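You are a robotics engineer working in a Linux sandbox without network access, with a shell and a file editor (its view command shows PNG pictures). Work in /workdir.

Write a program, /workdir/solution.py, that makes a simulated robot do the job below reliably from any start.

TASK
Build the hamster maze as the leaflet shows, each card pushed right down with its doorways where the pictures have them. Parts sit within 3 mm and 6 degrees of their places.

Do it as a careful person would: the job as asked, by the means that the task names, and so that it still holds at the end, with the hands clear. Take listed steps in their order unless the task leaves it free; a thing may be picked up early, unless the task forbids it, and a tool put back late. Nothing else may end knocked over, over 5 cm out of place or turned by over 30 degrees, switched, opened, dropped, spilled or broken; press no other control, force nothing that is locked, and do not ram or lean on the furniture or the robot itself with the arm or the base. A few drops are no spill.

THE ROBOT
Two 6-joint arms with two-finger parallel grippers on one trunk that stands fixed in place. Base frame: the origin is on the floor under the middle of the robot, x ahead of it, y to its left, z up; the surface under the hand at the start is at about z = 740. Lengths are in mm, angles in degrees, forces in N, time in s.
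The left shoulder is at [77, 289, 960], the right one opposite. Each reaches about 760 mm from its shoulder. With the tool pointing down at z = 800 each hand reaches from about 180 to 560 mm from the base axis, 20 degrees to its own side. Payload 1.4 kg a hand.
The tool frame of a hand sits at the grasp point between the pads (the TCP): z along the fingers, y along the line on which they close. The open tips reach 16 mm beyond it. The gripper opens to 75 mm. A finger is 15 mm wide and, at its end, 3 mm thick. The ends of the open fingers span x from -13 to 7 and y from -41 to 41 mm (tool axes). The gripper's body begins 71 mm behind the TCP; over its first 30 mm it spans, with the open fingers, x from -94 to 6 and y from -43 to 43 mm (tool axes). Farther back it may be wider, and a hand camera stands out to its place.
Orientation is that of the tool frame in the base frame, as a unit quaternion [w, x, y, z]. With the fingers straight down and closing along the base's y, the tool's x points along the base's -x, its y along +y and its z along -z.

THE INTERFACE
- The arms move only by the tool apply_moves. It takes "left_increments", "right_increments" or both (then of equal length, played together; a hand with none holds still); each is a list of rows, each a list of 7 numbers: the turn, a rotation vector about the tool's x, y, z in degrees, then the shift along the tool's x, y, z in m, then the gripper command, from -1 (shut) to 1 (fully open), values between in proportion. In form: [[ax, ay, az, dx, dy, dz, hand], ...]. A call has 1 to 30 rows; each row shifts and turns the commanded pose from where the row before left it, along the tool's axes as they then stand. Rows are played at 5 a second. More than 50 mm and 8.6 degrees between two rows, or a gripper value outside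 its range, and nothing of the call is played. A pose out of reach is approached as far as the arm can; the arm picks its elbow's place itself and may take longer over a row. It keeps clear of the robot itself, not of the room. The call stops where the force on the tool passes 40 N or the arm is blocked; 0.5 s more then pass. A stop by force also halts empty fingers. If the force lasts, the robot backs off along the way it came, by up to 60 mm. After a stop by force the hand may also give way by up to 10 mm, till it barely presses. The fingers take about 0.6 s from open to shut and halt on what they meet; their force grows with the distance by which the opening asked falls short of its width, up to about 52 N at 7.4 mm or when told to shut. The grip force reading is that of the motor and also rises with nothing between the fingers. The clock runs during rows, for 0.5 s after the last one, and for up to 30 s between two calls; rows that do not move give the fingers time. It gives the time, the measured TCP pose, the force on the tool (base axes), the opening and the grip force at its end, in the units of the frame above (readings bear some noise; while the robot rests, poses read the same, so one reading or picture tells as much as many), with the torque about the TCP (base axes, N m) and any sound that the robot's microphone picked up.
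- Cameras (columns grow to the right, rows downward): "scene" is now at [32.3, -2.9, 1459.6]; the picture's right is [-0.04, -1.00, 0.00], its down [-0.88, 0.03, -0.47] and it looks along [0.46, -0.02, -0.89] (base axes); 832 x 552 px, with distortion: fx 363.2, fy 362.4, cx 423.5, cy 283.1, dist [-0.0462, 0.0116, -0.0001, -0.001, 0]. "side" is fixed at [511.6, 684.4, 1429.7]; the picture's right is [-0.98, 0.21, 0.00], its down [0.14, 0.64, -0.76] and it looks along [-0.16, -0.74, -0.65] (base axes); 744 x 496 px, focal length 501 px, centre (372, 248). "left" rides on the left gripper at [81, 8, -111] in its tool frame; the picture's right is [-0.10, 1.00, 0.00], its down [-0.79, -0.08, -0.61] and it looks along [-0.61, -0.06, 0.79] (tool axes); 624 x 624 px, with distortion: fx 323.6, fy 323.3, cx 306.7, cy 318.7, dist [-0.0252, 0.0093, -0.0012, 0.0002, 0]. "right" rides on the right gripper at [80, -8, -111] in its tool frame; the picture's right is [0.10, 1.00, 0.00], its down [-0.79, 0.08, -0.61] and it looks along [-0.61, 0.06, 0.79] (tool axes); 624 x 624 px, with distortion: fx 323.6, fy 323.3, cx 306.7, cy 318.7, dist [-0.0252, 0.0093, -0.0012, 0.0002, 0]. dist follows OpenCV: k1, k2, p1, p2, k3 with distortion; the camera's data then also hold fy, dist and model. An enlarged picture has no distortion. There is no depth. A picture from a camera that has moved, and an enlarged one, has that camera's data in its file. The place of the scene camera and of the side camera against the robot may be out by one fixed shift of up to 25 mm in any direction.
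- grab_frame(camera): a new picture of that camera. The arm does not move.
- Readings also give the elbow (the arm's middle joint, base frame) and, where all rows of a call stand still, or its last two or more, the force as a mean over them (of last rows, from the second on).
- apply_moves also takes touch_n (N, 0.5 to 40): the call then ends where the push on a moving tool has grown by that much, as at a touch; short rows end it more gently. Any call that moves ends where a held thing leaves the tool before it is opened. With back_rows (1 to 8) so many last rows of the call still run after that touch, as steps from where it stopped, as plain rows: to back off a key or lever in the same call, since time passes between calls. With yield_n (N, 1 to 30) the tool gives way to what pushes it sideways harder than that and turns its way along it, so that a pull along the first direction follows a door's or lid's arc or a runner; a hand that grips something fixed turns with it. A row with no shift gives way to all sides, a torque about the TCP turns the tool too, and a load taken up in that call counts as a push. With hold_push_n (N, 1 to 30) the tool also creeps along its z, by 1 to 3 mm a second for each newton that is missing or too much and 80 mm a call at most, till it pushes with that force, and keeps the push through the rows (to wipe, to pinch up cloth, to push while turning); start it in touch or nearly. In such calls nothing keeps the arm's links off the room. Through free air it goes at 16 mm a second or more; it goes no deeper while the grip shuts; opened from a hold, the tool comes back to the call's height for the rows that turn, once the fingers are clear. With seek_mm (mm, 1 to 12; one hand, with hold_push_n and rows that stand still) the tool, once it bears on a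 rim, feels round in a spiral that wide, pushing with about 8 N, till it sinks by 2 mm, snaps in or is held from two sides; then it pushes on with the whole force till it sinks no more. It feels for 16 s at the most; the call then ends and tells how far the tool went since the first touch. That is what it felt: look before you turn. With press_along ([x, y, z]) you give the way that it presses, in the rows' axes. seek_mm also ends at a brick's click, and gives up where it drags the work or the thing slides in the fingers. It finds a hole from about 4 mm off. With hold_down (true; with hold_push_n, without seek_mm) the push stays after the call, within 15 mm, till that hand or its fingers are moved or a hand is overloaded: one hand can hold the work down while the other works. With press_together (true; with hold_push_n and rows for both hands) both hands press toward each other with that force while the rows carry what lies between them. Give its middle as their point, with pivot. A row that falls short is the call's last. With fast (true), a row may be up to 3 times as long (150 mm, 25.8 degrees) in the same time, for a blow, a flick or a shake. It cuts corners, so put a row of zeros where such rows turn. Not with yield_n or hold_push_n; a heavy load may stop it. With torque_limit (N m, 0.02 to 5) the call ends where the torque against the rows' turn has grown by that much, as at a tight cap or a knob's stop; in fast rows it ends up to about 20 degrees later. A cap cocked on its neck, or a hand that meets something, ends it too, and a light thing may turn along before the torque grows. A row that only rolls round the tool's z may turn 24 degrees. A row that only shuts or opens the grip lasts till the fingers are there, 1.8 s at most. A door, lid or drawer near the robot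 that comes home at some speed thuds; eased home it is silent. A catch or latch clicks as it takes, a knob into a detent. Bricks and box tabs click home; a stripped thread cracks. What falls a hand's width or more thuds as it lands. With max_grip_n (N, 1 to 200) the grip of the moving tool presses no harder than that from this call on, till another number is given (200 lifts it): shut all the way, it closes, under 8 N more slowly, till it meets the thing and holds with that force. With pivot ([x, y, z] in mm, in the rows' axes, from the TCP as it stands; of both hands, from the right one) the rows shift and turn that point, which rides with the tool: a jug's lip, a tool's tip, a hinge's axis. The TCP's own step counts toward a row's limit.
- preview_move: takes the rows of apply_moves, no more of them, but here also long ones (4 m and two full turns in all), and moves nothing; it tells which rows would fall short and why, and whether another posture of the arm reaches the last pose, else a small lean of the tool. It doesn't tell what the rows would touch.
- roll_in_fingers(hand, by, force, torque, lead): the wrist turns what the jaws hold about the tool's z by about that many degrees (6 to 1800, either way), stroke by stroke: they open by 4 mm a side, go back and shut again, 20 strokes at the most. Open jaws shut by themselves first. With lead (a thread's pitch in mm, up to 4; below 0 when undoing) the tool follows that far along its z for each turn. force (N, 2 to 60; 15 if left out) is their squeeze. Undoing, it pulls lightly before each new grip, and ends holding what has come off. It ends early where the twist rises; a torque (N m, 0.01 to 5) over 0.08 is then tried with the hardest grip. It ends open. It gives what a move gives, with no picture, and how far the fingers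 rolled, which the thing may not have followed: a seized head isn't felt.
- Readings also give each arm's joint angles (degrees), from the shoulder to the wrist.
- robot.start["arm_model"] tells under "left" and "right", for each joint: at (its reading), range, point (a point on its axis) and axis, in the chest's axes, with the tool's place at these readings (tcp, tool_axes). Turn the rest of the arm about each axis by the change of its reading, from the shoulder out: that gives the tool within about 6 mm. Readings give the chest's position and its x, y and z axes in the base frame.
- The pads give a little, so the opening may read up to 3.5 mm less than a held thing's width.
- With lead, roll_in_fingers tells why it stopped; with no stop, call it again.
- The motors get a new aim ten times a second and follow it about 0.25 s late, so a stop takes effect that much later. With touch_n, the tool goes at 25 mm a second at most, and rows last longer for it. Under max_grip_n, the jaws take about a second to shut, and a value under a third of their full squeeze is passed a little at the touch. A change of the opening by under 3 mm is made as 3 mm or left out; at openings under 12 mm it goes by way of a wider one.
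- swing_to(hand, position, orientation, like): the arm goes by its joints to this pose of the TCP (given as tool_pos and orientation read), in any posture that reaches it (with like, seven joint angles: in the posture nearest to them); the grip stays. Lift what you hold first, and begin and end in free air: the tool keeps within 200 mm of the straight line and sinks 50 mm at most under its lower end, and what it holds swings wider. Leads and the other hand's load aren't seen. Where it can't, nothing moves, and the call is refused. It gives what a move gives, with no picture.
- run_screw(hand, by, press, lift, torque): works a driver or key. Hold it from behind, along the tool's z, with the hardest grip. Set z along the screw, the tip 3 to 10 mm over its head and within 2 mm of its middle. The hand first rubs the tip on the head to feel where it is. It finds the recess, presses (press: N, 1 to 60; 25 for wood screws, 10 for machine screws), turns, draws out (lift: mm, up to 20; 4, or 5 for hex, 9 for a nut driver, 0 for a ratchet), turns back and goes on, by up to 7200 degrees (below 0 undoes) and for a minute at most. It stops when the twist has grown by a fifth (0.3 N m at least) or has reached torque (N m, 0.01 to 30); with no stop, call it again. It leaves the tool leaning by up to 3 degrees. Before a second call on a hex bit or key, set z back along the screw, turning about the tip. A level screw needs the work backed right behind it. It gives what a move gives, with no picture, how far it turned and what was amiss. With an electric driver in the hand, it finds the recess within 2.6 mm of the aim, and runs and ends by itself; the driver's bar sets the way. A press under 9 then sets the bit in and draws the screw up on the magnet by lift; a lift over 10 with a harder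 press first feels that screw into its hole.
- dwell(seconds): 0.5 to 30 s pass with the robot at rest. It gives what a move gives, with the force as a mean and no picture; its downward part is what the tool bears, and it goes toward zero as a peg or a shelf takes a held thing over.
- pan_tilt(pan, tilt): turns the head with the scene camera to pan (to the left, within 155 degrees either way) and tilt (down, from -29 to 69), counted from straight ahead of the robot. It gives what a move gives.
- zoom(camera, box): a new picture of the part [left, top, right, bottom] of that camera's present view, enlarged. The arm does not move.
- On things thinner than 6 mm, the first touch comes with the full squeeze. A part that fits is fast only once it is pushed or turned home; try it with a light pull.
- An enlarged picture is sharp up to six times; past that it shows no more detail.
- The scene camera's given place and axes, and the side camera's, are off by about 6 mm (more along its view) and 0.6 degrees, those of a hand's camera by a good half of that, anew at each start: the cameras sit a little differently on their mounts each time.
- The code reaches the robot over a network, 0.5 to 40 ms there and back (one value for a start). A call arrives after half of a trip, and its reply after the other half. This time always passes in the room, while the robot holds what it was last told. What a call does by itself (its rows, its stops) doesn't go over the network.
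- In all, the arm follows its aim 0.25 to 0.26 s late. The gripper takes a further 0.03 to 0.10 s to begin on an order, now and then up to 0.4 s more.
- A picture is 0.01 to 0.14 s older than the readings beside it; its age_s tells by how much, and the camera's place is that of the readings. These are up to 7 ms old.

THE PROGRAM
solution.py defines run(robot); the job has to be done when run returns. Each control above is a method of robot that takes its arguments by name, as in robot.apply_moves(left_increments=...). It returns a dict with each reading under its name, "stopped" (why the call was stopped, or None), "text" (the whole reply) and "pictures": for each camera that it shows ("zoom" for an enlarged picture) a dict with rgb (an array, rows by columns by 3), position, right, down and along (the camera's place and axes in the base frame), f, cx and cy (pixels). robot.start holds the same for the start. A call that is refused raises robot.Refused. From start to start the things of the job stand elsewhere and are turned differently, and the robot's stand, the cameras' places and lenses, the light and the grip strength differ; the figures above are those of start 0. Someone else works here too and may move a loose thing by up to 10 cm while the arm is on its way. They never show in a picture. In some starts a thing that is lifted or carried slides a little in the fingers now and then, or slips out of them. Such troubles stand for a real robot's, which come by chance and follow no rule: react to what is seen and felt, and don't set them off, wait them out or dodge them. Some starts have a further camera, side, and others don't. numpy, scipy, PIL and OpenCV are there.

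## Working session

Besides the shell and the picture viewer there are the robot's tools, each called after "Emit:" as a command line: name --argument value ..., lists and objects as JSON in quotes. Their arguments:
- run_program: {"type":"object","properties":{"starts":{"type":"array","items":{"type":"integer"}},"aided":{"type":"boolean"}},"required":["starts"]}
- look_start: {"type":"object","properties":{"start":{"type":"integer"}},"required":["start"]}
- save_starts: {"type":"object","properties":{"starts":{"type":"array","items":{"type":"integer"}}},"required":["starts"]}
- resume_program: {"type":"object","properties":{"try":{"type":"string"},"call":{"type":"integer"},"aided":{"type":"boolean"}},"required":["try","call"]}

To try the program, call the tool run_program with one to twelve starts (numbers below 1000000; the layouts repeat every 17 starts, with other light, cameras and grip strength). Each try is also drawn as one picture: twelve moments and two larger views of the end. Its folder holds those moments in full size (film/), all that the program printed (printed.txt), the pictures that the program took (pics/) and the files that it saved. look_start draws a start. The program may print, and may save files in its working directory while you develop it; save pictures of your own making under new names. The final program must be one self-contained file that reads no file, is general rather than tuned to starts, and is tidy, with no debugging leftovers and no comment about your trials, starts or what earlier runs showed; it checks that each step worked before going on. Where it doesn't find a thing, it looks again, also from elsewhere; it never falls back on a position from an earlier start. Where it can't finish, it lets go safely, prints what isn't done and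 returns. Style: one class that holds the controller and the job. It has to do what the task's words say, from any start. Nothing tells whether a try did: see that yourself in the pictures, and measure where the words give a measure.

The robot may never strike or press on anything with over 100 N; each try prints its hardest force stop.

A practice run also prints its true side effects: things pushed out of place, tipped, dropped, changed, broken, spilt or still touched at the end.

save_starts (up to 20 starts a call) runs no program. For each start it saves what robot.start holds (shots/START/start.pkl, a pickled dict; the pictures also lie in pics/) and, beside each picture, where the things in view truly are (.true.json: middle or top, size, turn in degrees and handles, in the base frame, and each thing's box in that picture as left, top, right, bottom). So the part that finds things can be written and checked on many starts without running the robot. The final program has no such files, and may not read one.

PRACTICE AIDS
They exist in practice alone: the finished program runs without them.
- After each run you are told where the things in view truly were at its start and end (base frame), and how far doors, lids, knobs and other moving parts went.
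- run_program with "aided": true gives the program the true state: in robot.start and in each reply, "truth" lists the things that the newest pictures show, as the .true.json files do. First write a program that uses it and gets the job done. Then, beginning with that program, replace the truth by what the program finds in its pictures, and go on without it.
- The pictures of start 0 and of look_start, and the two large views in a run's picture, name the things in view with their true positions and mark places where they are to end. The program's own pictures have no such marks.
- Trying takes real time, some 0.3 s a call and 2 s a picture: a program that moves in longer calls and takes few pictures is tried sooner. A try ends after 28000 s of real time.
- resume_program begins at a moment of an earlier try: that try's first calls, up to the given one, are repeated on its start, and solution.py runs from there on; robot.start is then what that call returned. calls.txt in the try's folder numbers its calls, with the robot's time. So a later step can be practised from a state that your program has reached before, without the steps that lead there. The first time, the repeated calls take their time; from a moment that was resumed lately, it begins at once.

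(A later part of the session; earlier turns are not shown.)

```bash
cd /workdir; cat > mont.py <<'E'
import pickle,cv2,numpy as np
ims=[]
for s in range(17):
    d=pickle.load(open(f'shots/{s}/start.pkl','rb'))
    im=d['pictures']['scene']['rgb'][:,:,::-1].copy()
    cv2.putText(im,str(s),(10,40),0,1.2,(0,0,255),2)
    ims.append(im)
    print(s,list(d['pictures']),d['head pan, tilt'],d['chest position'],d['pictures']['scene']['position'],d['pictures']['scene']['f'],d['pictures']['scene']['rgb'].shape,d['pictures']['left']['rgb'].shape,d['pictures']['left']['f'],d['left_tool_pos'],d['right_tool_pos'])
for k in range(3):
    part=ims[k*6:k*6+6]
    while len(part)<6: part.append(np.zeros_like(ims[0]))
    part=[cv2.resize(p,(832,552)) for p in part]
    cv2.imwrite(f'/tmp/m{k}.png',np.vstack([np.hstack(part[i:i+2]) for i in (0,2,4)]))
E
python3 mont.py
```

```text
0 ['scene', 'right', 'left', 'side'] [-2.1, 62.3] [0.1, -0.0, 960.1] [  32.3   -2.9 1459.6] 363.2 (552, 832, 3) (624, 624, 3) 323.6 [313.3, 114.5, 983.2] [299.1, -147.6, 982.8]
1 ['scene', 'right', 'left', 'side'] [11.5, 61.9] [-0.1, -0.2, 960.0] [  31.5   15.8 1460.3] 383.0 (552, 832, 3) (624, 624, 3) 323.6 [324.6, 305.3, 981.2] [304.0, -379.8, 981.8]
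2 ['scene', 'right', 'left', 'side'] [12.7, 54.1] [0.1, 0.0, 960.0] [  42.9   20.  1471.8] 374.2 (552, 832, 3) (624, 624, 3) 323.6 [317.8, 242.6, 1021.1] [286.8, -423.0, 977.9]
3 ['scene', 'right', 'left', 'side'] [-0.3, 54.4] [0.2, 0.0, 959.9] [ 4.4700e+01 -5.0000e-01  1.4712e+03] 445.0 (552, 832, 3) (624, 624, 3) 323.6 [218.9, 509.0, 979.1] [291.9, -405.9, 981.3]
4 ['scene', 'right', 'left', 'side'] [-3.9, 62.0] [-0.1, -0.0, 960.0] [  32.7   -5.4 1460. ] 337.2 (552, 832, 3) (624, 624, 3) 323.6 [289.9, 173.6, 982.3] [280.3, -433.7, 978.0]
5 ['scene', 'right', 'left', 'side'] [8.4, 60.1] [0.2, 0.1, 960.0] [  35.    12.  1462.7] 368.7 (552, 832, 3) (624, 624, 3) 323.6 [210.8, 515.8, 1021.7] [299.1, -393.8, 980.7]
6 ['scene', 'right', 'left', 'side'] [6.5, 56.1] [0.1, 0.1, 960.0] [  41.5   10.1 1468.6] 449.0 (552, 832, 3) (624, 624, 3) 323.6 [185.5, 533.9, 1010.8] [306.6, -374.4, 979.9]
7 ['scene', 'right', 'left', 'side'] [4.3, 61.5] [0.1, -0.0, 960.2] [  33.5    5.9 1460.8] 432.1 (552, 832, 3) (624, 624, 3) 323.6 [271.3, 200.8, 1031.3] [294.3, -407.3, 1006.9]
8 ['scene', 'right', 'left', 'side'] [-0.9, 66.8] [-0.0, 0.1, 960.1] [ 2.4500e+01 -1.0000e+00  1.4537e+03] 381.2 (552, 832, 3) (624, 624, 3) 323.6 [282.0, 278.1, 981.7] [303.4, -385.2, 979.5]
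9 ['scene', 'right', 'left', 'side'] [13.3, 63.5] [0.0, 0.0, 959.8] [  28.2   17.5 1458. ] 339.2 (552, 832, 3) (624, 624, 3) 323.6 [244.0, 480.8, 1013.6] [274.0, -441.8, 979.0]
10 ['scene', 'right', 'left', 'side'] [24.9, 53.7] [0.1, 0.1, 960.0] [  37.2   38.6 1472.4] 413.2 (552, 832, 3) (624, 624, 3) 323.6 [240.7, 314.6, 1022.5] [312.4, -355.1, 977.2]
11 ['scene', 'right', 'left', 'side'] [5.0, 55.7] [0.1, 0.1, 960.0] [  42.3    7.7 1469.2] 348.3 (552, 832, 3) (624, 624, 3) 323.6 [253.4, 474.9, 978.5] [271.6, -454.5, 1028.2]
12 ['scene', 'right', 'left', 'side'] [20.1, 59.7] [-0.0, 0.1, 959.9] [  31.4   28.3 1463.2] 396.0 (552, 832, 3) (624, 624, 3) 323.6 [336.1, 352.8, 982.6] [313.9, -343.7, 979.9]
13 ['scene', 'right', 'left', 'side'] [7.4, 66.4] [0.1, -0.0, 960.0] [  24.7    9.2 1454.3] 449.9 (552, 832, 3) (624, 624, 3) 323.6 [202.9, 521.2, 1008.5] [300.0, -392.1, 976.3]
14 ['scene', 'right', 'left', 'side'] [12.6, 51.8] [-0.1, -0.2, 960.1] [  46.2   20.6 1475.5] 436.2 (552, 832, 3) (624, 624, 3) 323.6 [269.9, 292.7, 981.7] [311.0, -365.6, 979.5]
15 ['scene', 'right', 'left', 'side'] [14.4, 57.6] [-0.1, -0.1, 959.9] [  37.2   21.4 1466.4] 453.3 (552, 832, 3) (624, 624, 3) 323.6 [294.5, 376.1, 982.5] [314.5, -346.5, 980.4]
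16 ['scene', 'right', 'left', 'side'] [28.1, 54.4] [-0.0, 0.1, 959.8] [  33.9   42.7 1471.2] 361.4 (552, 832, 3) (624, 624, 3) 323.6 [265.8, 372.3, 1013.7] [314.0, -347.3, 980.6]
```

View /tmp/m0.png

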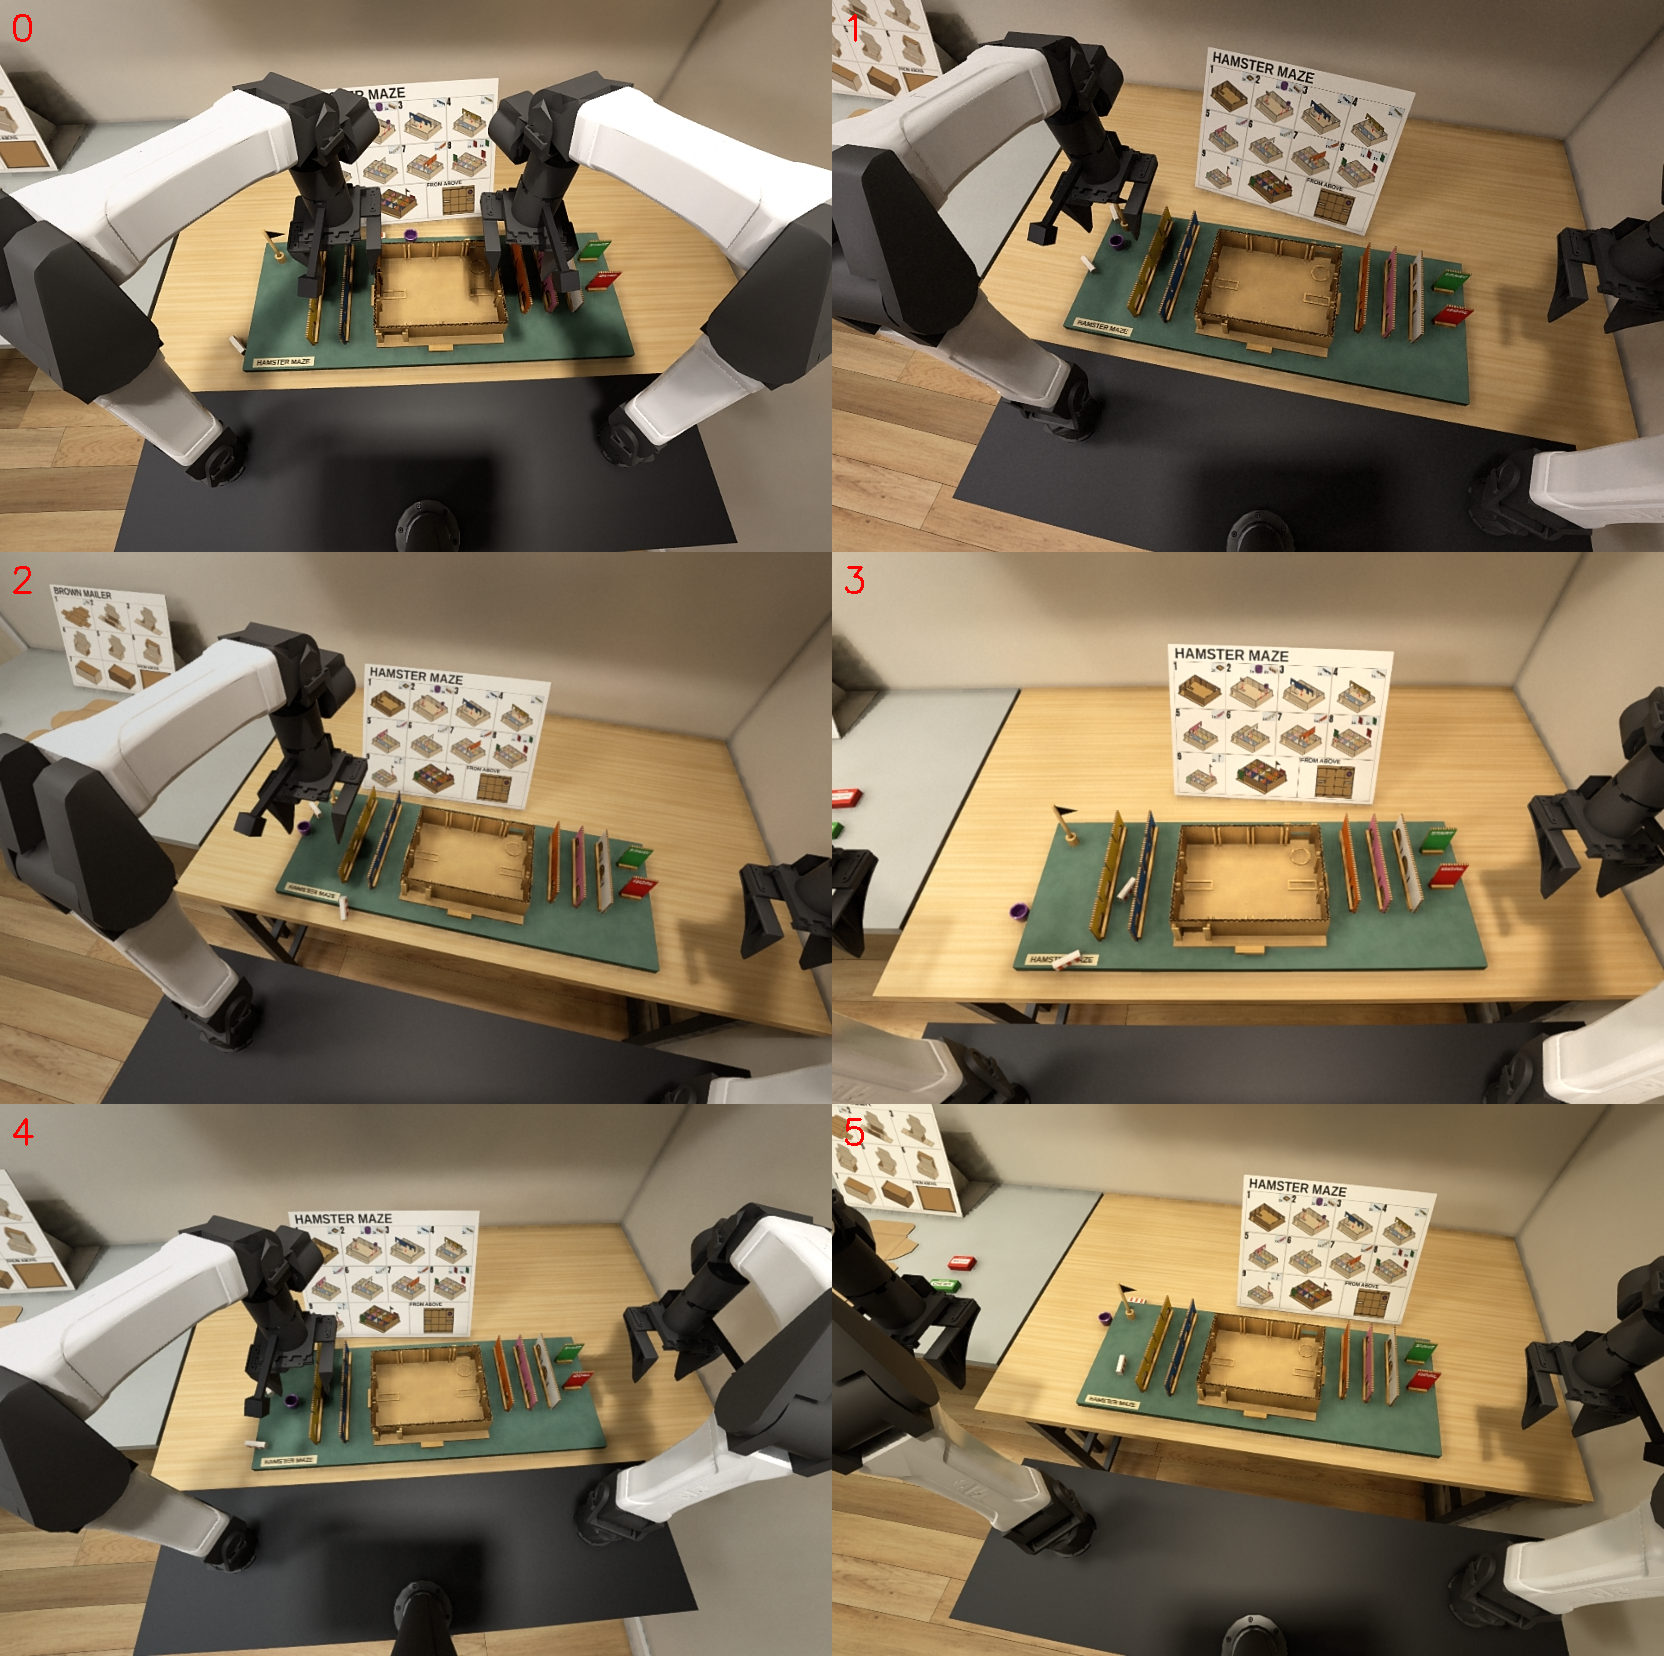

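```bash
cd /workdir; cat > solution.py <<'E'
import numpy as np, cv2
def run(robot):
    def z(cam,box,name):
        r=robot.zoom(camera=cam,box=box)
        p=r['pictures']['zoom']
        print(name,p['rgb'].shape,{k:v for k,v in p.items() if k!='rgb'})
        cv2.imwrite(name+'.png',p['rgb'][:,:,::-1])
        return r
    r=z('scene',[330,85,570,260],'leaf_all')
    print(r['text'])
    z('scene',[335,95,455,185],'leaf_a')
    z('scene',[445,95,565,185],'leaf_b')
    z('scene',[335,165,455,255],'leaf_c')
    z('scene',[440,165,560,255],'leaf_d')
    z('scene',[320,260,520,410],'base')
    z('scene',[490,250,670,400],'rightside')
    z('scene',[170,240,350,420],'leftside')
E
```

```text
(no output)
```

Emit:
run_program --starts '[3]'

```text
start 3: the program ran to its end; ended at 1 s after 8 calls; force stops 0; side effects: none; picture: runs/002_start3/film.png
truly, at the start (base frame, mm): striped hurdle middle [283.0, 306.0, 766.0], turned -61.0 degrees; striped hurdle middle [413.0, 229.0, 766.0], turned -27.0 degrees; purple treat cup middle [374.0, 418.0, 751.0], turned 50.0 degrees; blue maze card middle [438.0, 200.0, 785.0], turned 0.0 degrees; yellow maze card middle [438.0, 262.0, 785.0], turned 0.0 degrees; pink maze card middle [458.0, -222.0, 785.0], turned 0.0 degrees; white maze card middle [458.0, -274.0, 785.0], turned 0.0 degrees; orange maze card middle [458.0, -170.0, 785.0], turned 0.0 degrees; green start gate middle [498.0, -335.0, 795.0], turned -90.0 degrees; red goal gate middle [423.0, -335.0, 795.0], turned -90.0 degrees; black maze flag middle [523.0, 337.0, 814.0], turned -90.0 degrees
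truly, at the end (base frame, mm): striped hurdle middle [283.0, 306.0, 766.0], turned -61.0 degrees; striped hurdle middle [413.0, 229.0, 766.0], turned -27.0 degrees; purple treat cup middle [374.0, 418.0, 751.0], turned 50.0 degrees; blue maze card middle [438.0, 200.0, 785.0], turned 0.0 degrees; yellow maze card middle [438.0, 262.0, 785.0], turned 0.0 degrees; pink maze card middle [458.0, -222.0, 785.0], turned 0.0 degrees; white maze card middle [458.0, -274.0, 785.0], turned 0.0 degrees; orange maze card middle [458.0, -170.0, 785.0], turned 0.0 degrees; green start gate middle [498.0, -335.0, 795.0], turned -90.0 degrees; red goal gate middle [423.0, -335.0, 795.0], turned -90.0 degrees; black maze flag middle [523.0, 337.0, 814.0], turned -90.0 degrees
leaf_all (550, 832, 3) {'position': array([ 4.4700e+01, -5.0000e-01,  1.4712e+03]), 'right': array([-0.0056, -1.    ,  0.    ]), 'down': array([-0.8132,  0.0045, -0.582 ]), 'along': array([ 0.582 , -0.0033, -0.8132]), 'f': 1374.6, 'cx': 332.1, 'cy': 621.8, 'age_s': 0.042}
3.09 times; it has an f, cx and cy of its own
leaf_a (550, 832, 3) {'position': array([ 4.4700e+01, -5.0000e-01,  1.4712e+03]), 'right': array([-0.0056, -1.    ,  0.    ]), 'down': array([-0.8132,  0.0045, -0.582 ]), 'along': array([ 0.582 , -0.0033, -0.8132]), 'f': 2671.0, 'cx': 588.0, 'cy': 1141.8, 'age_s': 0.035}
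leaf_b (550, 832, 3) {'position': array([ 4.4700e+01, -5.0000e-01,  1.4712e+03]), 'right': array([-0.0056, -1.    ,  0.    ]), 'down': array([-0.8132,  0.0045, -0.582 ]), 'along': array([ 0.582 , -0.0033, -0.8132]), 'f': 2651.0, 'cx': -75.9, 'cy': 1137.4, 'age_s': 0.029}
leaf_c (550, 832, 3) {'position': array([ 4.4700e+01, -5.0000e-01,  1.4712e+03]), 'right': array([-0.0056, -1.    ,  0.    ]), 'down': array([-0.8132,  0.0045, -0.582 ]), 'along': array([ 0.582 , -0.0033, -0.8132]), 'f': 2701.7, 'cx': 589.4, 'cy': 721.5, 'age_s': 0.045}
leaf_d (550, 832, 3) {'position': array([ 4.4700e+01, -5.0000e-01,  1.4712e+03]), 'right': array([-0.0056, -1.    ,  0.    ]), 'down': array([-0.8132,  0.0045, -0.582 ]), 'along': array([ 0.582 , -0.0033, -0.8132]), 'f': 2688.8, 'cx': -49.9, 'cy': 720.7, 'age_s': 0.048}
base (550, 832, 3) {'position': array([ 4.4700e+01, -5.0000e-01,  1.4712e+03]), 'right': array([-0.0056, -1.    ,  0.    ]), 'down': array([-0.8132,  0.0045, -0.582 ]), 'along': array([ 0.582 , -0.0033, -0.8132]), 'f': 1619.8, 'cx': 428.4, 'cy': 84.5, 'age_s': 0.028}
rightside (550, 832, 3) {'position': array([ 4.4700e+01, -5.0000e-01,  1.4712e+03]), 'right': array([-0.0056, -1.    ,  0.    ]), 'down': array([-0.8132,  0.0045, -0.582 ]), 'along': array([ 0.582 , -0.0033, -0.8132]), 'f': 1601.4, 'cx': -155.7, 'cy': 121.0, 'age_s': 0.031}
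leftside (550, 832, 3) {'position': array([ 4.4700e+01, -5.0000e-01,  1.4712e+03]), 'right': array([-0.0056, -1.    ,  0.    ]), 'down': array([-0.8132,  0.0045, -0.582 ]), 'along': array([ 0.582 , -0.0033, -0.8132]), 'f': 1336.2, 'cx': 913.0, 'cy': 131.2, 'age_s': 0.034}
```

```bash
cd /workdir; ls -R runs; cat runs/002_start3/calls.txt
```

```text
runs:
002_start3

runs/002_start3:
base.png
calls.txt
film
film.png
leaf_a.png
leaf_all.png
leaf_b.png
leaf_c.png
leaf_d.png
leftside.png
pics
printed.txt
rightside.png
solution.py

runs/002_start3/film:
00_0s.png
01_0s.png
02_0s.png
03_0s.png
04_0s.png
05_0s.png
06_1s.png
07_1s.png
08_1s.png
09_1s.png
10_1s.png
11_1s.png

runs/002_start3/pics:
000_left.json
000_left.png
000_right.json
000_right.png
000_scene.json
000_scene.png
000_side.json
000_side.png
001_zoom.json
001_zoom.png
002_zoom.json
002_zoom.png
003_zoom.json
003_zoom.png
004_zoom.json
004_zoom.png
005_zoom.json
005_zoom.png
006_zoom.json
006_zoom.png
007_zoom.json
007_zoom.png
008_zoom.json
008_zoom.png
1 0.1 s zoom
2 0.2 s zoom
3 0.2 s zoom
4 0.3 s zoom
5 0.3 s zoom
6 0.4 s zoom
7 0.5 s zoom
8 0.6 s zoom
```

View /workdir/runs/002_start3/film.png

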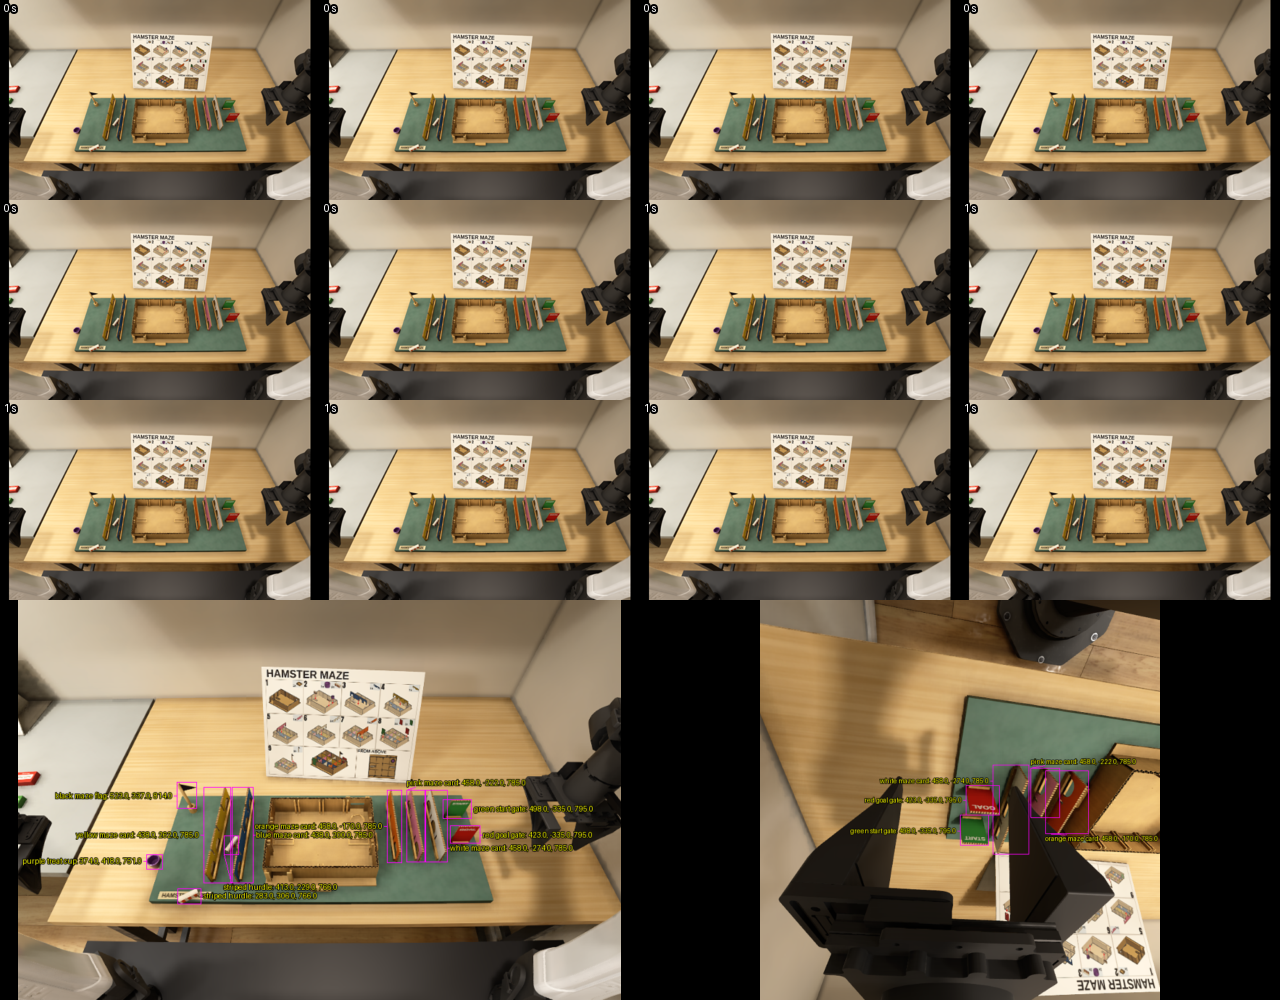

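View /workdir/runs/002_start3/leaf_all.png

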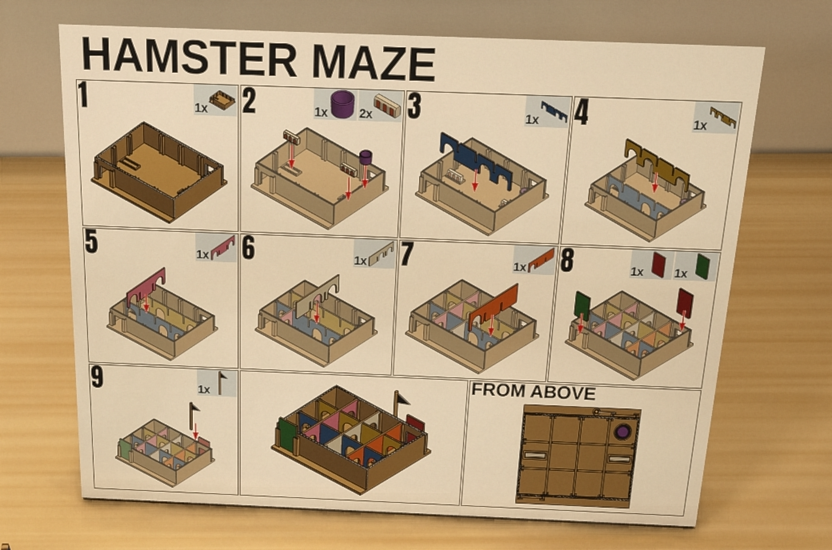

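View /workdir/runs/002_start3/leaf_a.png

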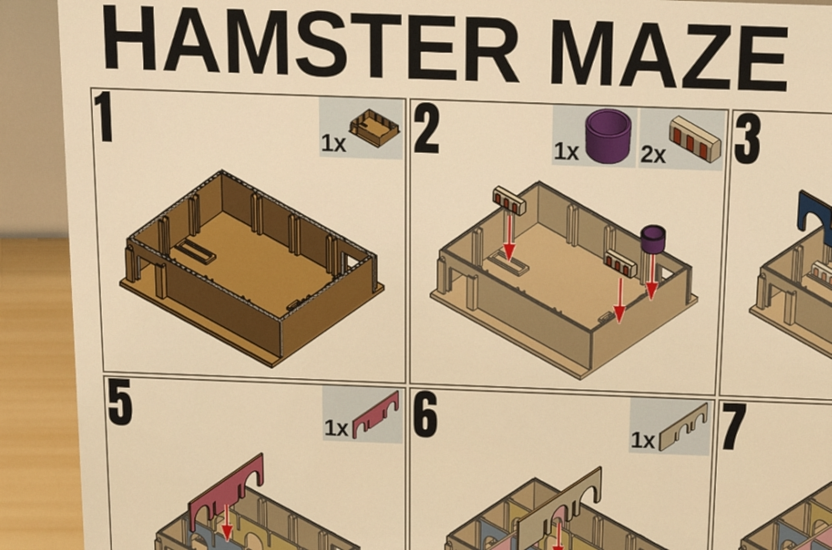

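View /workdir/runs/002_start3/leaf_b.png

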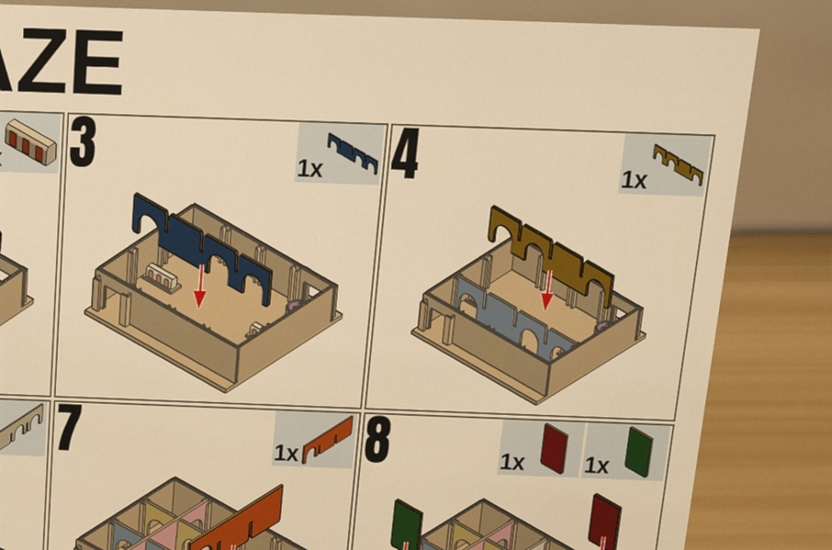

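View /workdir/runs/002_start3/leaf_d.png

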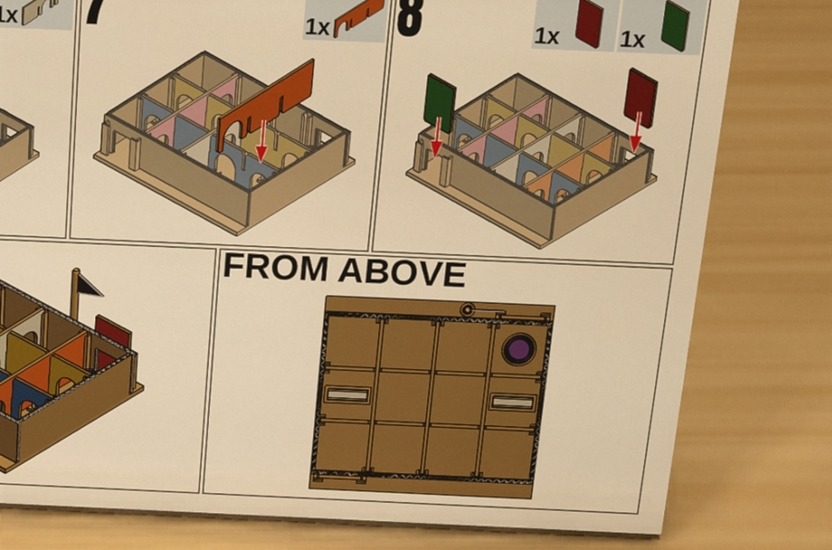

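View /workdir/runs/002_start3/base.png

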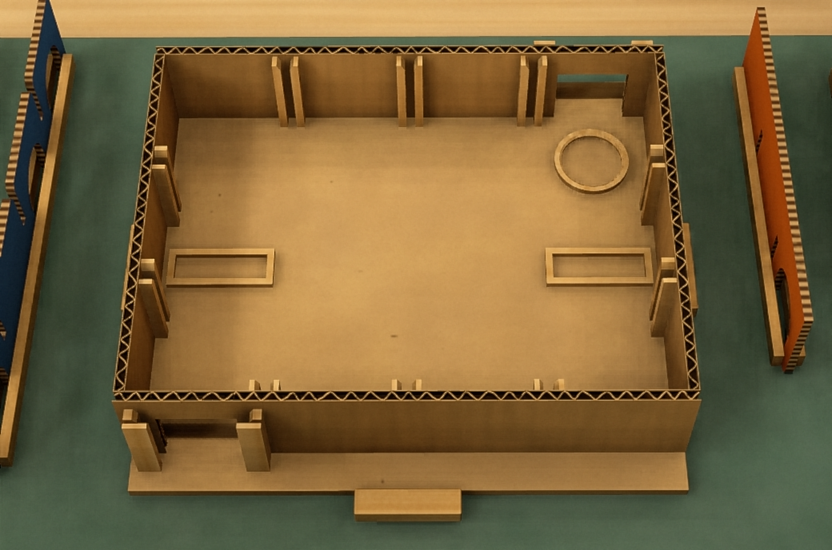

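View /workdir/runs/002_start3/rightside.png

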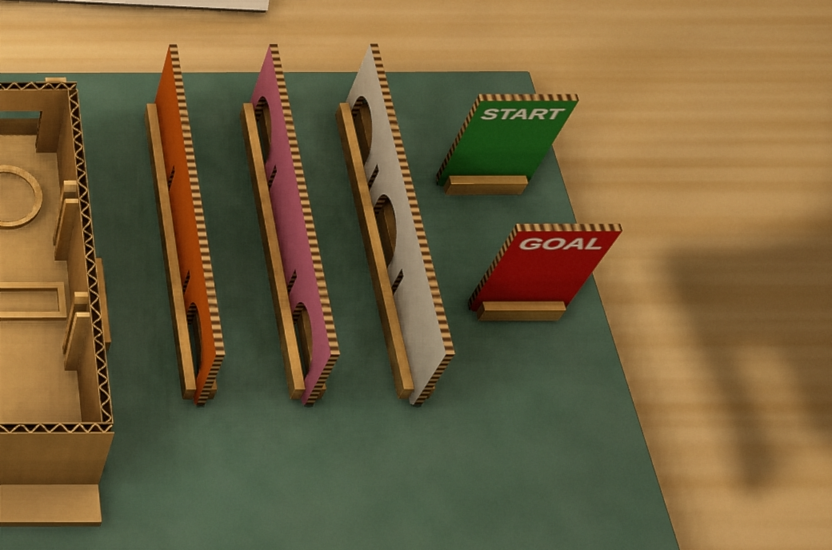

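View /workdir/runs/002_start3/leftside.png

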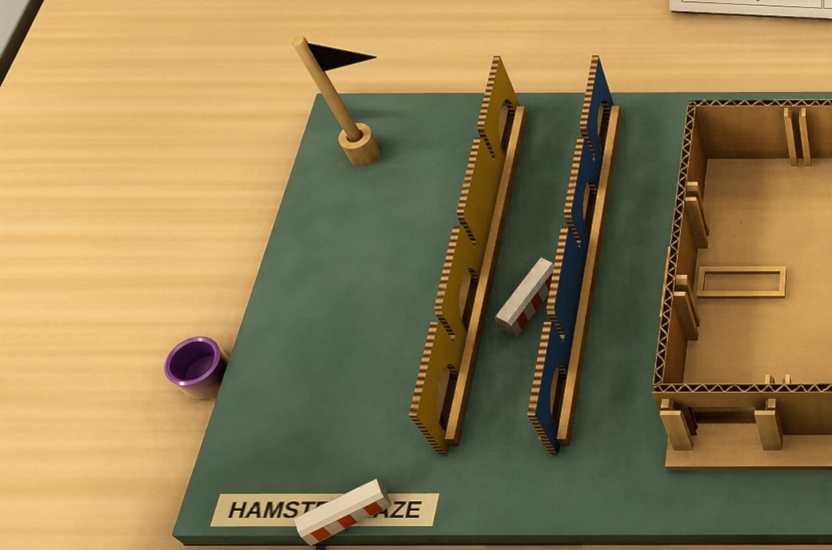

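View /workdir/runs/002_start3/leaf_c.png

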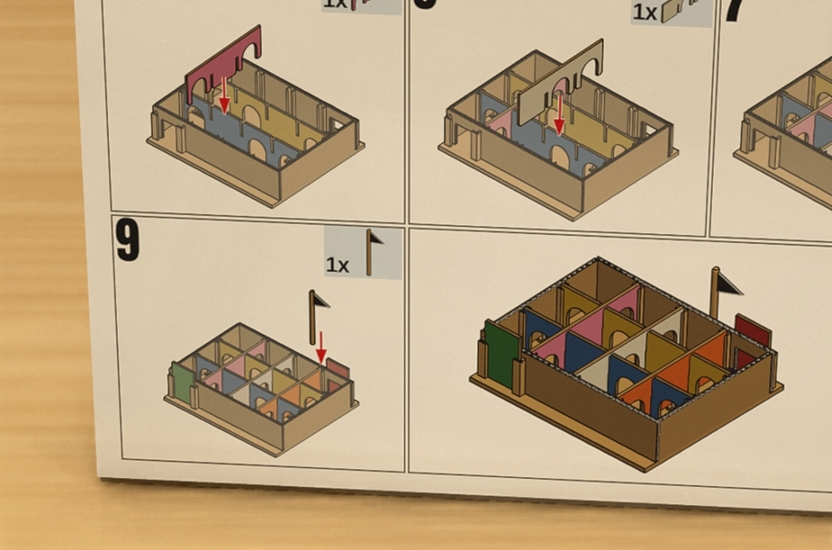

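```bash
mkdir -p /workdir/dev; cd /workdir; cat > dev/kin0.py <<'E'
import pickle,numpy as np
from scipy.spatial.transform import Rotation as Ro
np.set_printoptions(precision=2,suppress=True,linewidth=160)
def zero(m,q0):
    P=np.array(m['point'],float);A=np.array(m['axis'],float);at=np.array(m['at'])
    tcp=np.array(m['tcp']);R=np.array(m['tool_axes']).T
    for j in range(7):
        if j==2: continue
        r=Ro.from_rotvec(A[j]/np.linalg.norm(A[j])*np.radians(q0[j]-at[j])).as_matrix()
        P[j+1:]=(P[j+1:]-P[j])@r.T+P[j];A[j+1:]=A[j+1:]@r.T
        tcp=r@(tcp-P[j])+P[j];R=r@R
    return P,A,tcp,R
for s in (0,3,9):
    d=pickle.load(open(f'shots/{s}/start.pkl','rb'))
    for h in('left','right'):
        P,A,t,R=zero(d['arm_model'][h],[0,0,0,90,90,90,0])
        print(s,h);print(np.hstack([P,A]));print(t,R.T.ravel())
E
python3 dev/kin0.py | head -40
```

```text
0 left
[[ 60.   300.   -40.9    0.     0.    -1.  ]
 [ 80.03 299.94   0.    -0.     1.     0.  ]
 [ 80.03 299.94   0.     0.     0.     0.  ]
 [ 80.02 299.95 263.96  -0.     1.     0.  ]
 [325.07 299.97 323.99  -0.     1.     0.  ]
 [364.54 300.06 249.98   1.    -0.    -0.  ]
 [325.05 299.98 214.68  -0.     0.     1.  ]]
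[280.99 300.03  83.72] [-1.  0.  0. -0.  1.  0.  0. -0. -1.]
0 right
[[  60.   -300.    -40.9     0.      0.      1.  ]
 [  80.   -299.97    0.     -0.      1.      0.  ]
 [  80.   -299.97    0.      0.      0.      0.  ]
 [  79.95 -299.99  264.04   -0.      1.      0.  ]
 [ 325.04 -299.98  323.99   -0.      1.      0.  ]
 [ 364.5  -299.93  249.98   -1.     -0.      0.  ]
 [ 325.04 -299.95  214.68   -0.      0.     -1.  ]]
[ 281.01 -299.98   83.69] [-1. -0.  0. -0.  1.  0. -0.  0. -1.]
3 left
[[ 60.   300.   -40.9    0.     0.    -1.  ]
 [ 80.01 300.02  -0.    -0.     1.     0.  ]
 [ 80.01 300.02  -0.     0.     0.     0.  ]
 [ 80.02 300.03 264.04  -0.     1.     0.  ]
 [325.06 299.94 324.01  -0.     1.    -0.  ]
 [364.56 299.99 249.96   1.    -0.    -0.  ]
 [325.05 299.98 214.71  -0.     0.     1.  ]]
[281.05 300.    83.66] [-1. -0.  0. -0.  1. -0.  0. -0. -1.]
3 right
[[  60.   -300.    -40.9     0.      0.      1.  ]
 [  80.04 -299.96    0.     -0.      1.      0.  ]
 [  80.04 -299.96    0.      0.      0.      0.  ]
 [  79.95 -300.    264.01   -0.      1.      0.  ]
 [ 324.95 -299.96  324.     -0.      1.      0.  ]
 [ 364.51 -300.02  250.     -1.     -0.     -0.  ]
 [ 324.94 -300.03  214.75    0.     -0.     -1.  ]]
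[ 281.   -300.04   83.71] [-1. -0. -0.  0.  1. -0.  0. -0. -1.]
9 left
[[ 60.   300.   -40.9    0.     0.    -1.  ]
 [ 80.02 300.01   0.    -0.     1.     0.  ]
 [ 80.02 300.01   0.     0.     0.     0.  ]
```

```bash
cd /workdir; cat > solution.py <<'E'
import numpy as np, cv2, pickle, os, sys, time
from scipy.spatial.transform import Rotation as Ro
np.set_printoptions(precision=2,suppress=True,linewidth=160)
def pose(r,h):
    q=r[h+'_orientation']
    return np.array(r[h+'_tool_pos']),Ro.from_quat([q[1],q[2],q[3],q[0]]).as_matrix()
DOWN=np.diag([-1.,1,-1])
def run(robot):
    print(os.getcwd(),os.path.exists('/workdir/dev'),os.cpu_count(),sys.version)
    cmd={h:pose(robot.start,h) for h in('left','right')}
    def go(h,p,R,g=1,step=40,still=0,**kw):
        p0,R0=cmd[h];p=np.array(p,float)
        rv=Ro.from_matrix(R0.T@R).as_rotvec()
        n=int(max(1,np.ceil(np.linalg.norm(p-p0)/step),np.ceil(np.degrees(np.linalg.norm(rv))/8)))
        rows=[]
        for i in range(n):
            Ri=R0@Ro.from_rotvec(rv*i/n).as_matrix()
            rows.append([*np.degrees(rv/n),*(Ri.T@(p-p0)/n/1000),g])
        rows+=[[0,0,0,0,0,0,g]]*still
        t=time.time()
        r=robot.apply_moves(**{h+'_increments':[[float(x) for x in w] for w in rows]},**kw)
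        cmd[h]=(p,R)
        pm,Rm=pose(r,h)
        print(h,p,'err',pm-p,np.degrees(Ro.from_matrix(Rm@R.T).as_rotvec()),r[h+'_force'],r[h+'_joint angles'],r['time_s'],r['stopped'],list(r['pictures']),round(time.time()-t,2))
        return r
    def z(cam,box):
        t=time.time()
        r=robot.zoom(camera=cam,box=box)
        print('zoom',time.time()-t)
    r=robot.start
    for b in ([335,270,415,323],[420,270,500,323],[335,310,415,363],[420,310,500,363],[335,345,415,398],[420,345,500,398]):
        z('scene',b)
    r=go('left',[400,100,900],DOWN)
    print(r['text'])
    r=go('left',[400,100,900],DOWN,still=3)
    for d in ([1,0,0],[1,0,0],[1,0,0],[1,0,0],[1,0,0],[-1,0,0],[-1,0,0],[-1,0,0],[-1,0,0],[-1,0,0],[-1,0,0],[0,2,0],[0,2,0],[0,2,0],[0,-2,0],[0,-2,0],[0,-2,0],[0,0,2],[0,0,2],[0,0,2],[0,0,-2],[0,0,-2],[0,0,-2]):
        go('left',cmd['left'][0]+d,DOWN)
    t=time.time()
    r=robot.grab_frame(camera='left');print(r['text'],time.time()-t)
    go('left',[400,60,870],DOWN)
    r=robot.grab_frame(camera='left')
    z('left',[150,100,460,410])
    print(robot.preview_move(left_increments=[[0,0,0,-0.2,0,0,1]])['text'])
E
```

```text
(no output)
```

Emit:
run_program --starts '[3]'

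```text
start 3: the program ran to its end; ended at 22 s after 36 calls; force stops 0; side effects: none; picture: runs/003_start3/film.png
truly, at the start (base frame, mm): striped hurdle middle [283.0, 306.0, 766.0], turned -61.0 degrees; striped hurdle middle [413.0, 229.0, 766.0], turned -27.0 degrees; purple treat cup middle [374.0, 418.0, 751.0], turned 50.0 degrees; blue maze card middle [438.0, 200.0, 785.0], turned 0.0 degrees; yellow maze card middle [438.0, 262.0, 785.0], turned 0.0 degrees; pink maze card middle [458.0, -222.0, 785.0], turned 0.0 degrees; white maze card middle [458.0, -274.0, 785.0], turned 0.0 degrees; orange maze card middle [458.0, -170.0, 785.0], turned 0.0 degrees; green start gate middle [498.0, -335.0, 795.0], turned -90.0 degrees; red goal gate middle [423.0, -335.0, 795.0], turned -90.0 degrees; black maze flag middle [523.0, 337.0, 814.0], turned -90.0 degrees
truly, at the end (base frame, mm): striped hurdle middle [283.0, 306.0, 766.0], turned -61.0 degrees; striped hurdle middle [413.0, 229.0, 766.0], turned -27.0 degrees; purple treat cup middle [374.0, 418.0, 751.0], turned 50.0 degrees; blue maze card middle [438.0, 200.0, 785.0], turned 0.0 degrees; yellow maze card middle [438.0, 262.0, 785.0], turned 0.0 degrees; pink maze card middle [458.0, -222.0, 785.0], turned 0.0 degrees; white maze card middle [458.0, -274.0, 785.0], turned 0.0 degrees; orange maze card middle [458.0, -170.0, 785.0], turned 0.0 degrees; green start gate middle [498.0, -335.0, 795.0], turned -90.0 degrees; red goal gate middle [423.0, -335.0, 795.0], turned -90.0 degrees; black maze flag middle [523.0, 337.0, 814.0], turned -90.0 degrees; maze base middle [423.0, 10.0, 788.0], turned -90.0 degrees; hamster maze kit board middle [423.0, 10.0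, 758.0], turned -90.0 degrees; hamster maze leaflet middle [737.0, -42.0, 873.0], turned -94.0 degrees
4, 69.2, 89.8, 26.9] 10.2 None [] 0.42
left [401. 100. 900.] err [ 5.3 -2.1  4.2] [-0.92 -1.37 -0.46] [1.8, -0.6, 1.5] [27.3, 37.6, 0.0, 71.5, 69.2, 89.8, 26.9] 10.9 None [] 0.4
left [400. 100. 900.] err [ 6.1 -2.3  4.2] [-0.92 -1.37 -0.46] [2.8, -1.4, 2.1] [27.4, 37.6, 0.0, 71.5, 69.2, 89.8, 26.9] 11.7 None [] 0.83
left [399. 100. 900.] err [ 7.  -2.4  4.2] [-0.92 -1.37 -0.46] [2.5, -1.2, 2.8] [27.4, 37.6, 0.0, 71.5, 69.2, 89.8, 26.9] 12.4 None [] 0.44
left [399. 102. 900.] err [ 5.7 -3.1  2.9] [-0.8  -1.15 -0.34] [5.0, -2.1, 2.8] [27.3, 37.6, 0.0, 71.9, 69.1, 89.8, 26.9] 13.1 None [] 0.46
left [399. 104. 900.] err [ 5.  -3.4  1.6] [-0.57 -0.8  -0.34] [5.6, -2.9, 1.6] [27.2, 37.6, 0.0, 72.3, 69.1, 89.8, 26.9] 13.8 None [] 0.45
left [399. 106. 900.] err [ 4.4 -4.5  0.8] [-0.46 -0.69 -0.23] [5.5, -3.3, 1.6] [27.1, 37.6, 0.0, 72.5, 69.1, 89.8, 26.9] 14.5 None [] 0.44
left [399. 104. 900.] err [ 4.1 -2.7  0.8] [-0.46 -0.57 -0.23] [4.0, -2.6, 1.3] [27.1, 37.6, 0.0, 72.5, 69.1, 89.8, 26.9] 15.2 None [] 0.45
left [399. 102. 900.] err [ 3.4 -1.6  0.8] [-0.46 -0.57 -0.34] [3.1, -0.9, 0.7] [27.3, 37.6, 0.0, 72.5, 69.2, 89.8, 26.9] 15.9 None [] 0.5
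left [399. 100. 900.] err [ 2.9 -0.2  0.7] [-0.46 -0.57 -0.34] [-0.6, 0.9, -0.6] [27.4, 37.6, 0.0, 72.4, 69.2, 89.8, 26.9] 16.6 None [] 0.45
left [399. 100. 902.] err [ 2.7 -0.2 -1.2] [-0.46 -0.46 -0.34] [-0.5, 2.1, -1.0] [27.4, 37.6, 0.0, 72.4, 69.3, 89.8, 27.0] 17.3 None [] 1.28
left [399. 100. 904.] err [ 2.5  0.  -3.1] [-0.46 -0.46 -0.34] [-4.2, 2.4, -2.0] [27.4, 37.6, 0.0, 72.4, 69.3, 89.8, 27.0] 18.1 None [] 0.45
left [399. 100. 906.] err [ 1.3  0.6 -4.8] [-0.34 -0.23 -0.34] [-4.9, 2.3, -3.5] [27.4, 37.6, 0.0, 72.4, 69.7, 89.8, 27.0] 18.8 None [] 0.44
left [399. 100. 904.] err [ 1.4  0.5 -2.8] [-0.34 -0.23 -0.34] [-2.8, 2.2, -1.8] [27.4, 37.6, 0.0, 72.4, 69.7, 89.8, 27.0] 19.5 None [] 0.39
left [399. 100. 902.] err [ 1.7  0.5 -0.9] [-0.46 -0.34 -0.46] [-1.5, 1.2, -1.0] [27.4, 37.6, 0.0, 72.4, 69.6, 89.8, 27.0] 20.2 None [] 0.42
left [399. 100. 900.] err [2.1 0.3 1.1] [-0.46 -0.34 -0.46] [-0.8, 0.7, -0.2] [27.4, 37.6, 0.0, 72.4, 69.5, 89.8, 27.0] 20.9 None [] 0.41
taken 1.069885492324829
left [400.  60. 870.] err [-9.2  7.4  4.3] [ 0.69  1.49 -0.92] [-9.4, 5.4, -1.2] [31.8, 42.8, 0.0, 70.1, 68.7, 89.8, 30.9] 21.8 None [] 0.54
zoom 0.8774983882904053
left hand would fall short: row 1 (row 1: joint 4 at its end (1 is at the shoulder); short by 132.0 mm and 0.0 degrees; no clear posture reaches the last pose from here)
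```

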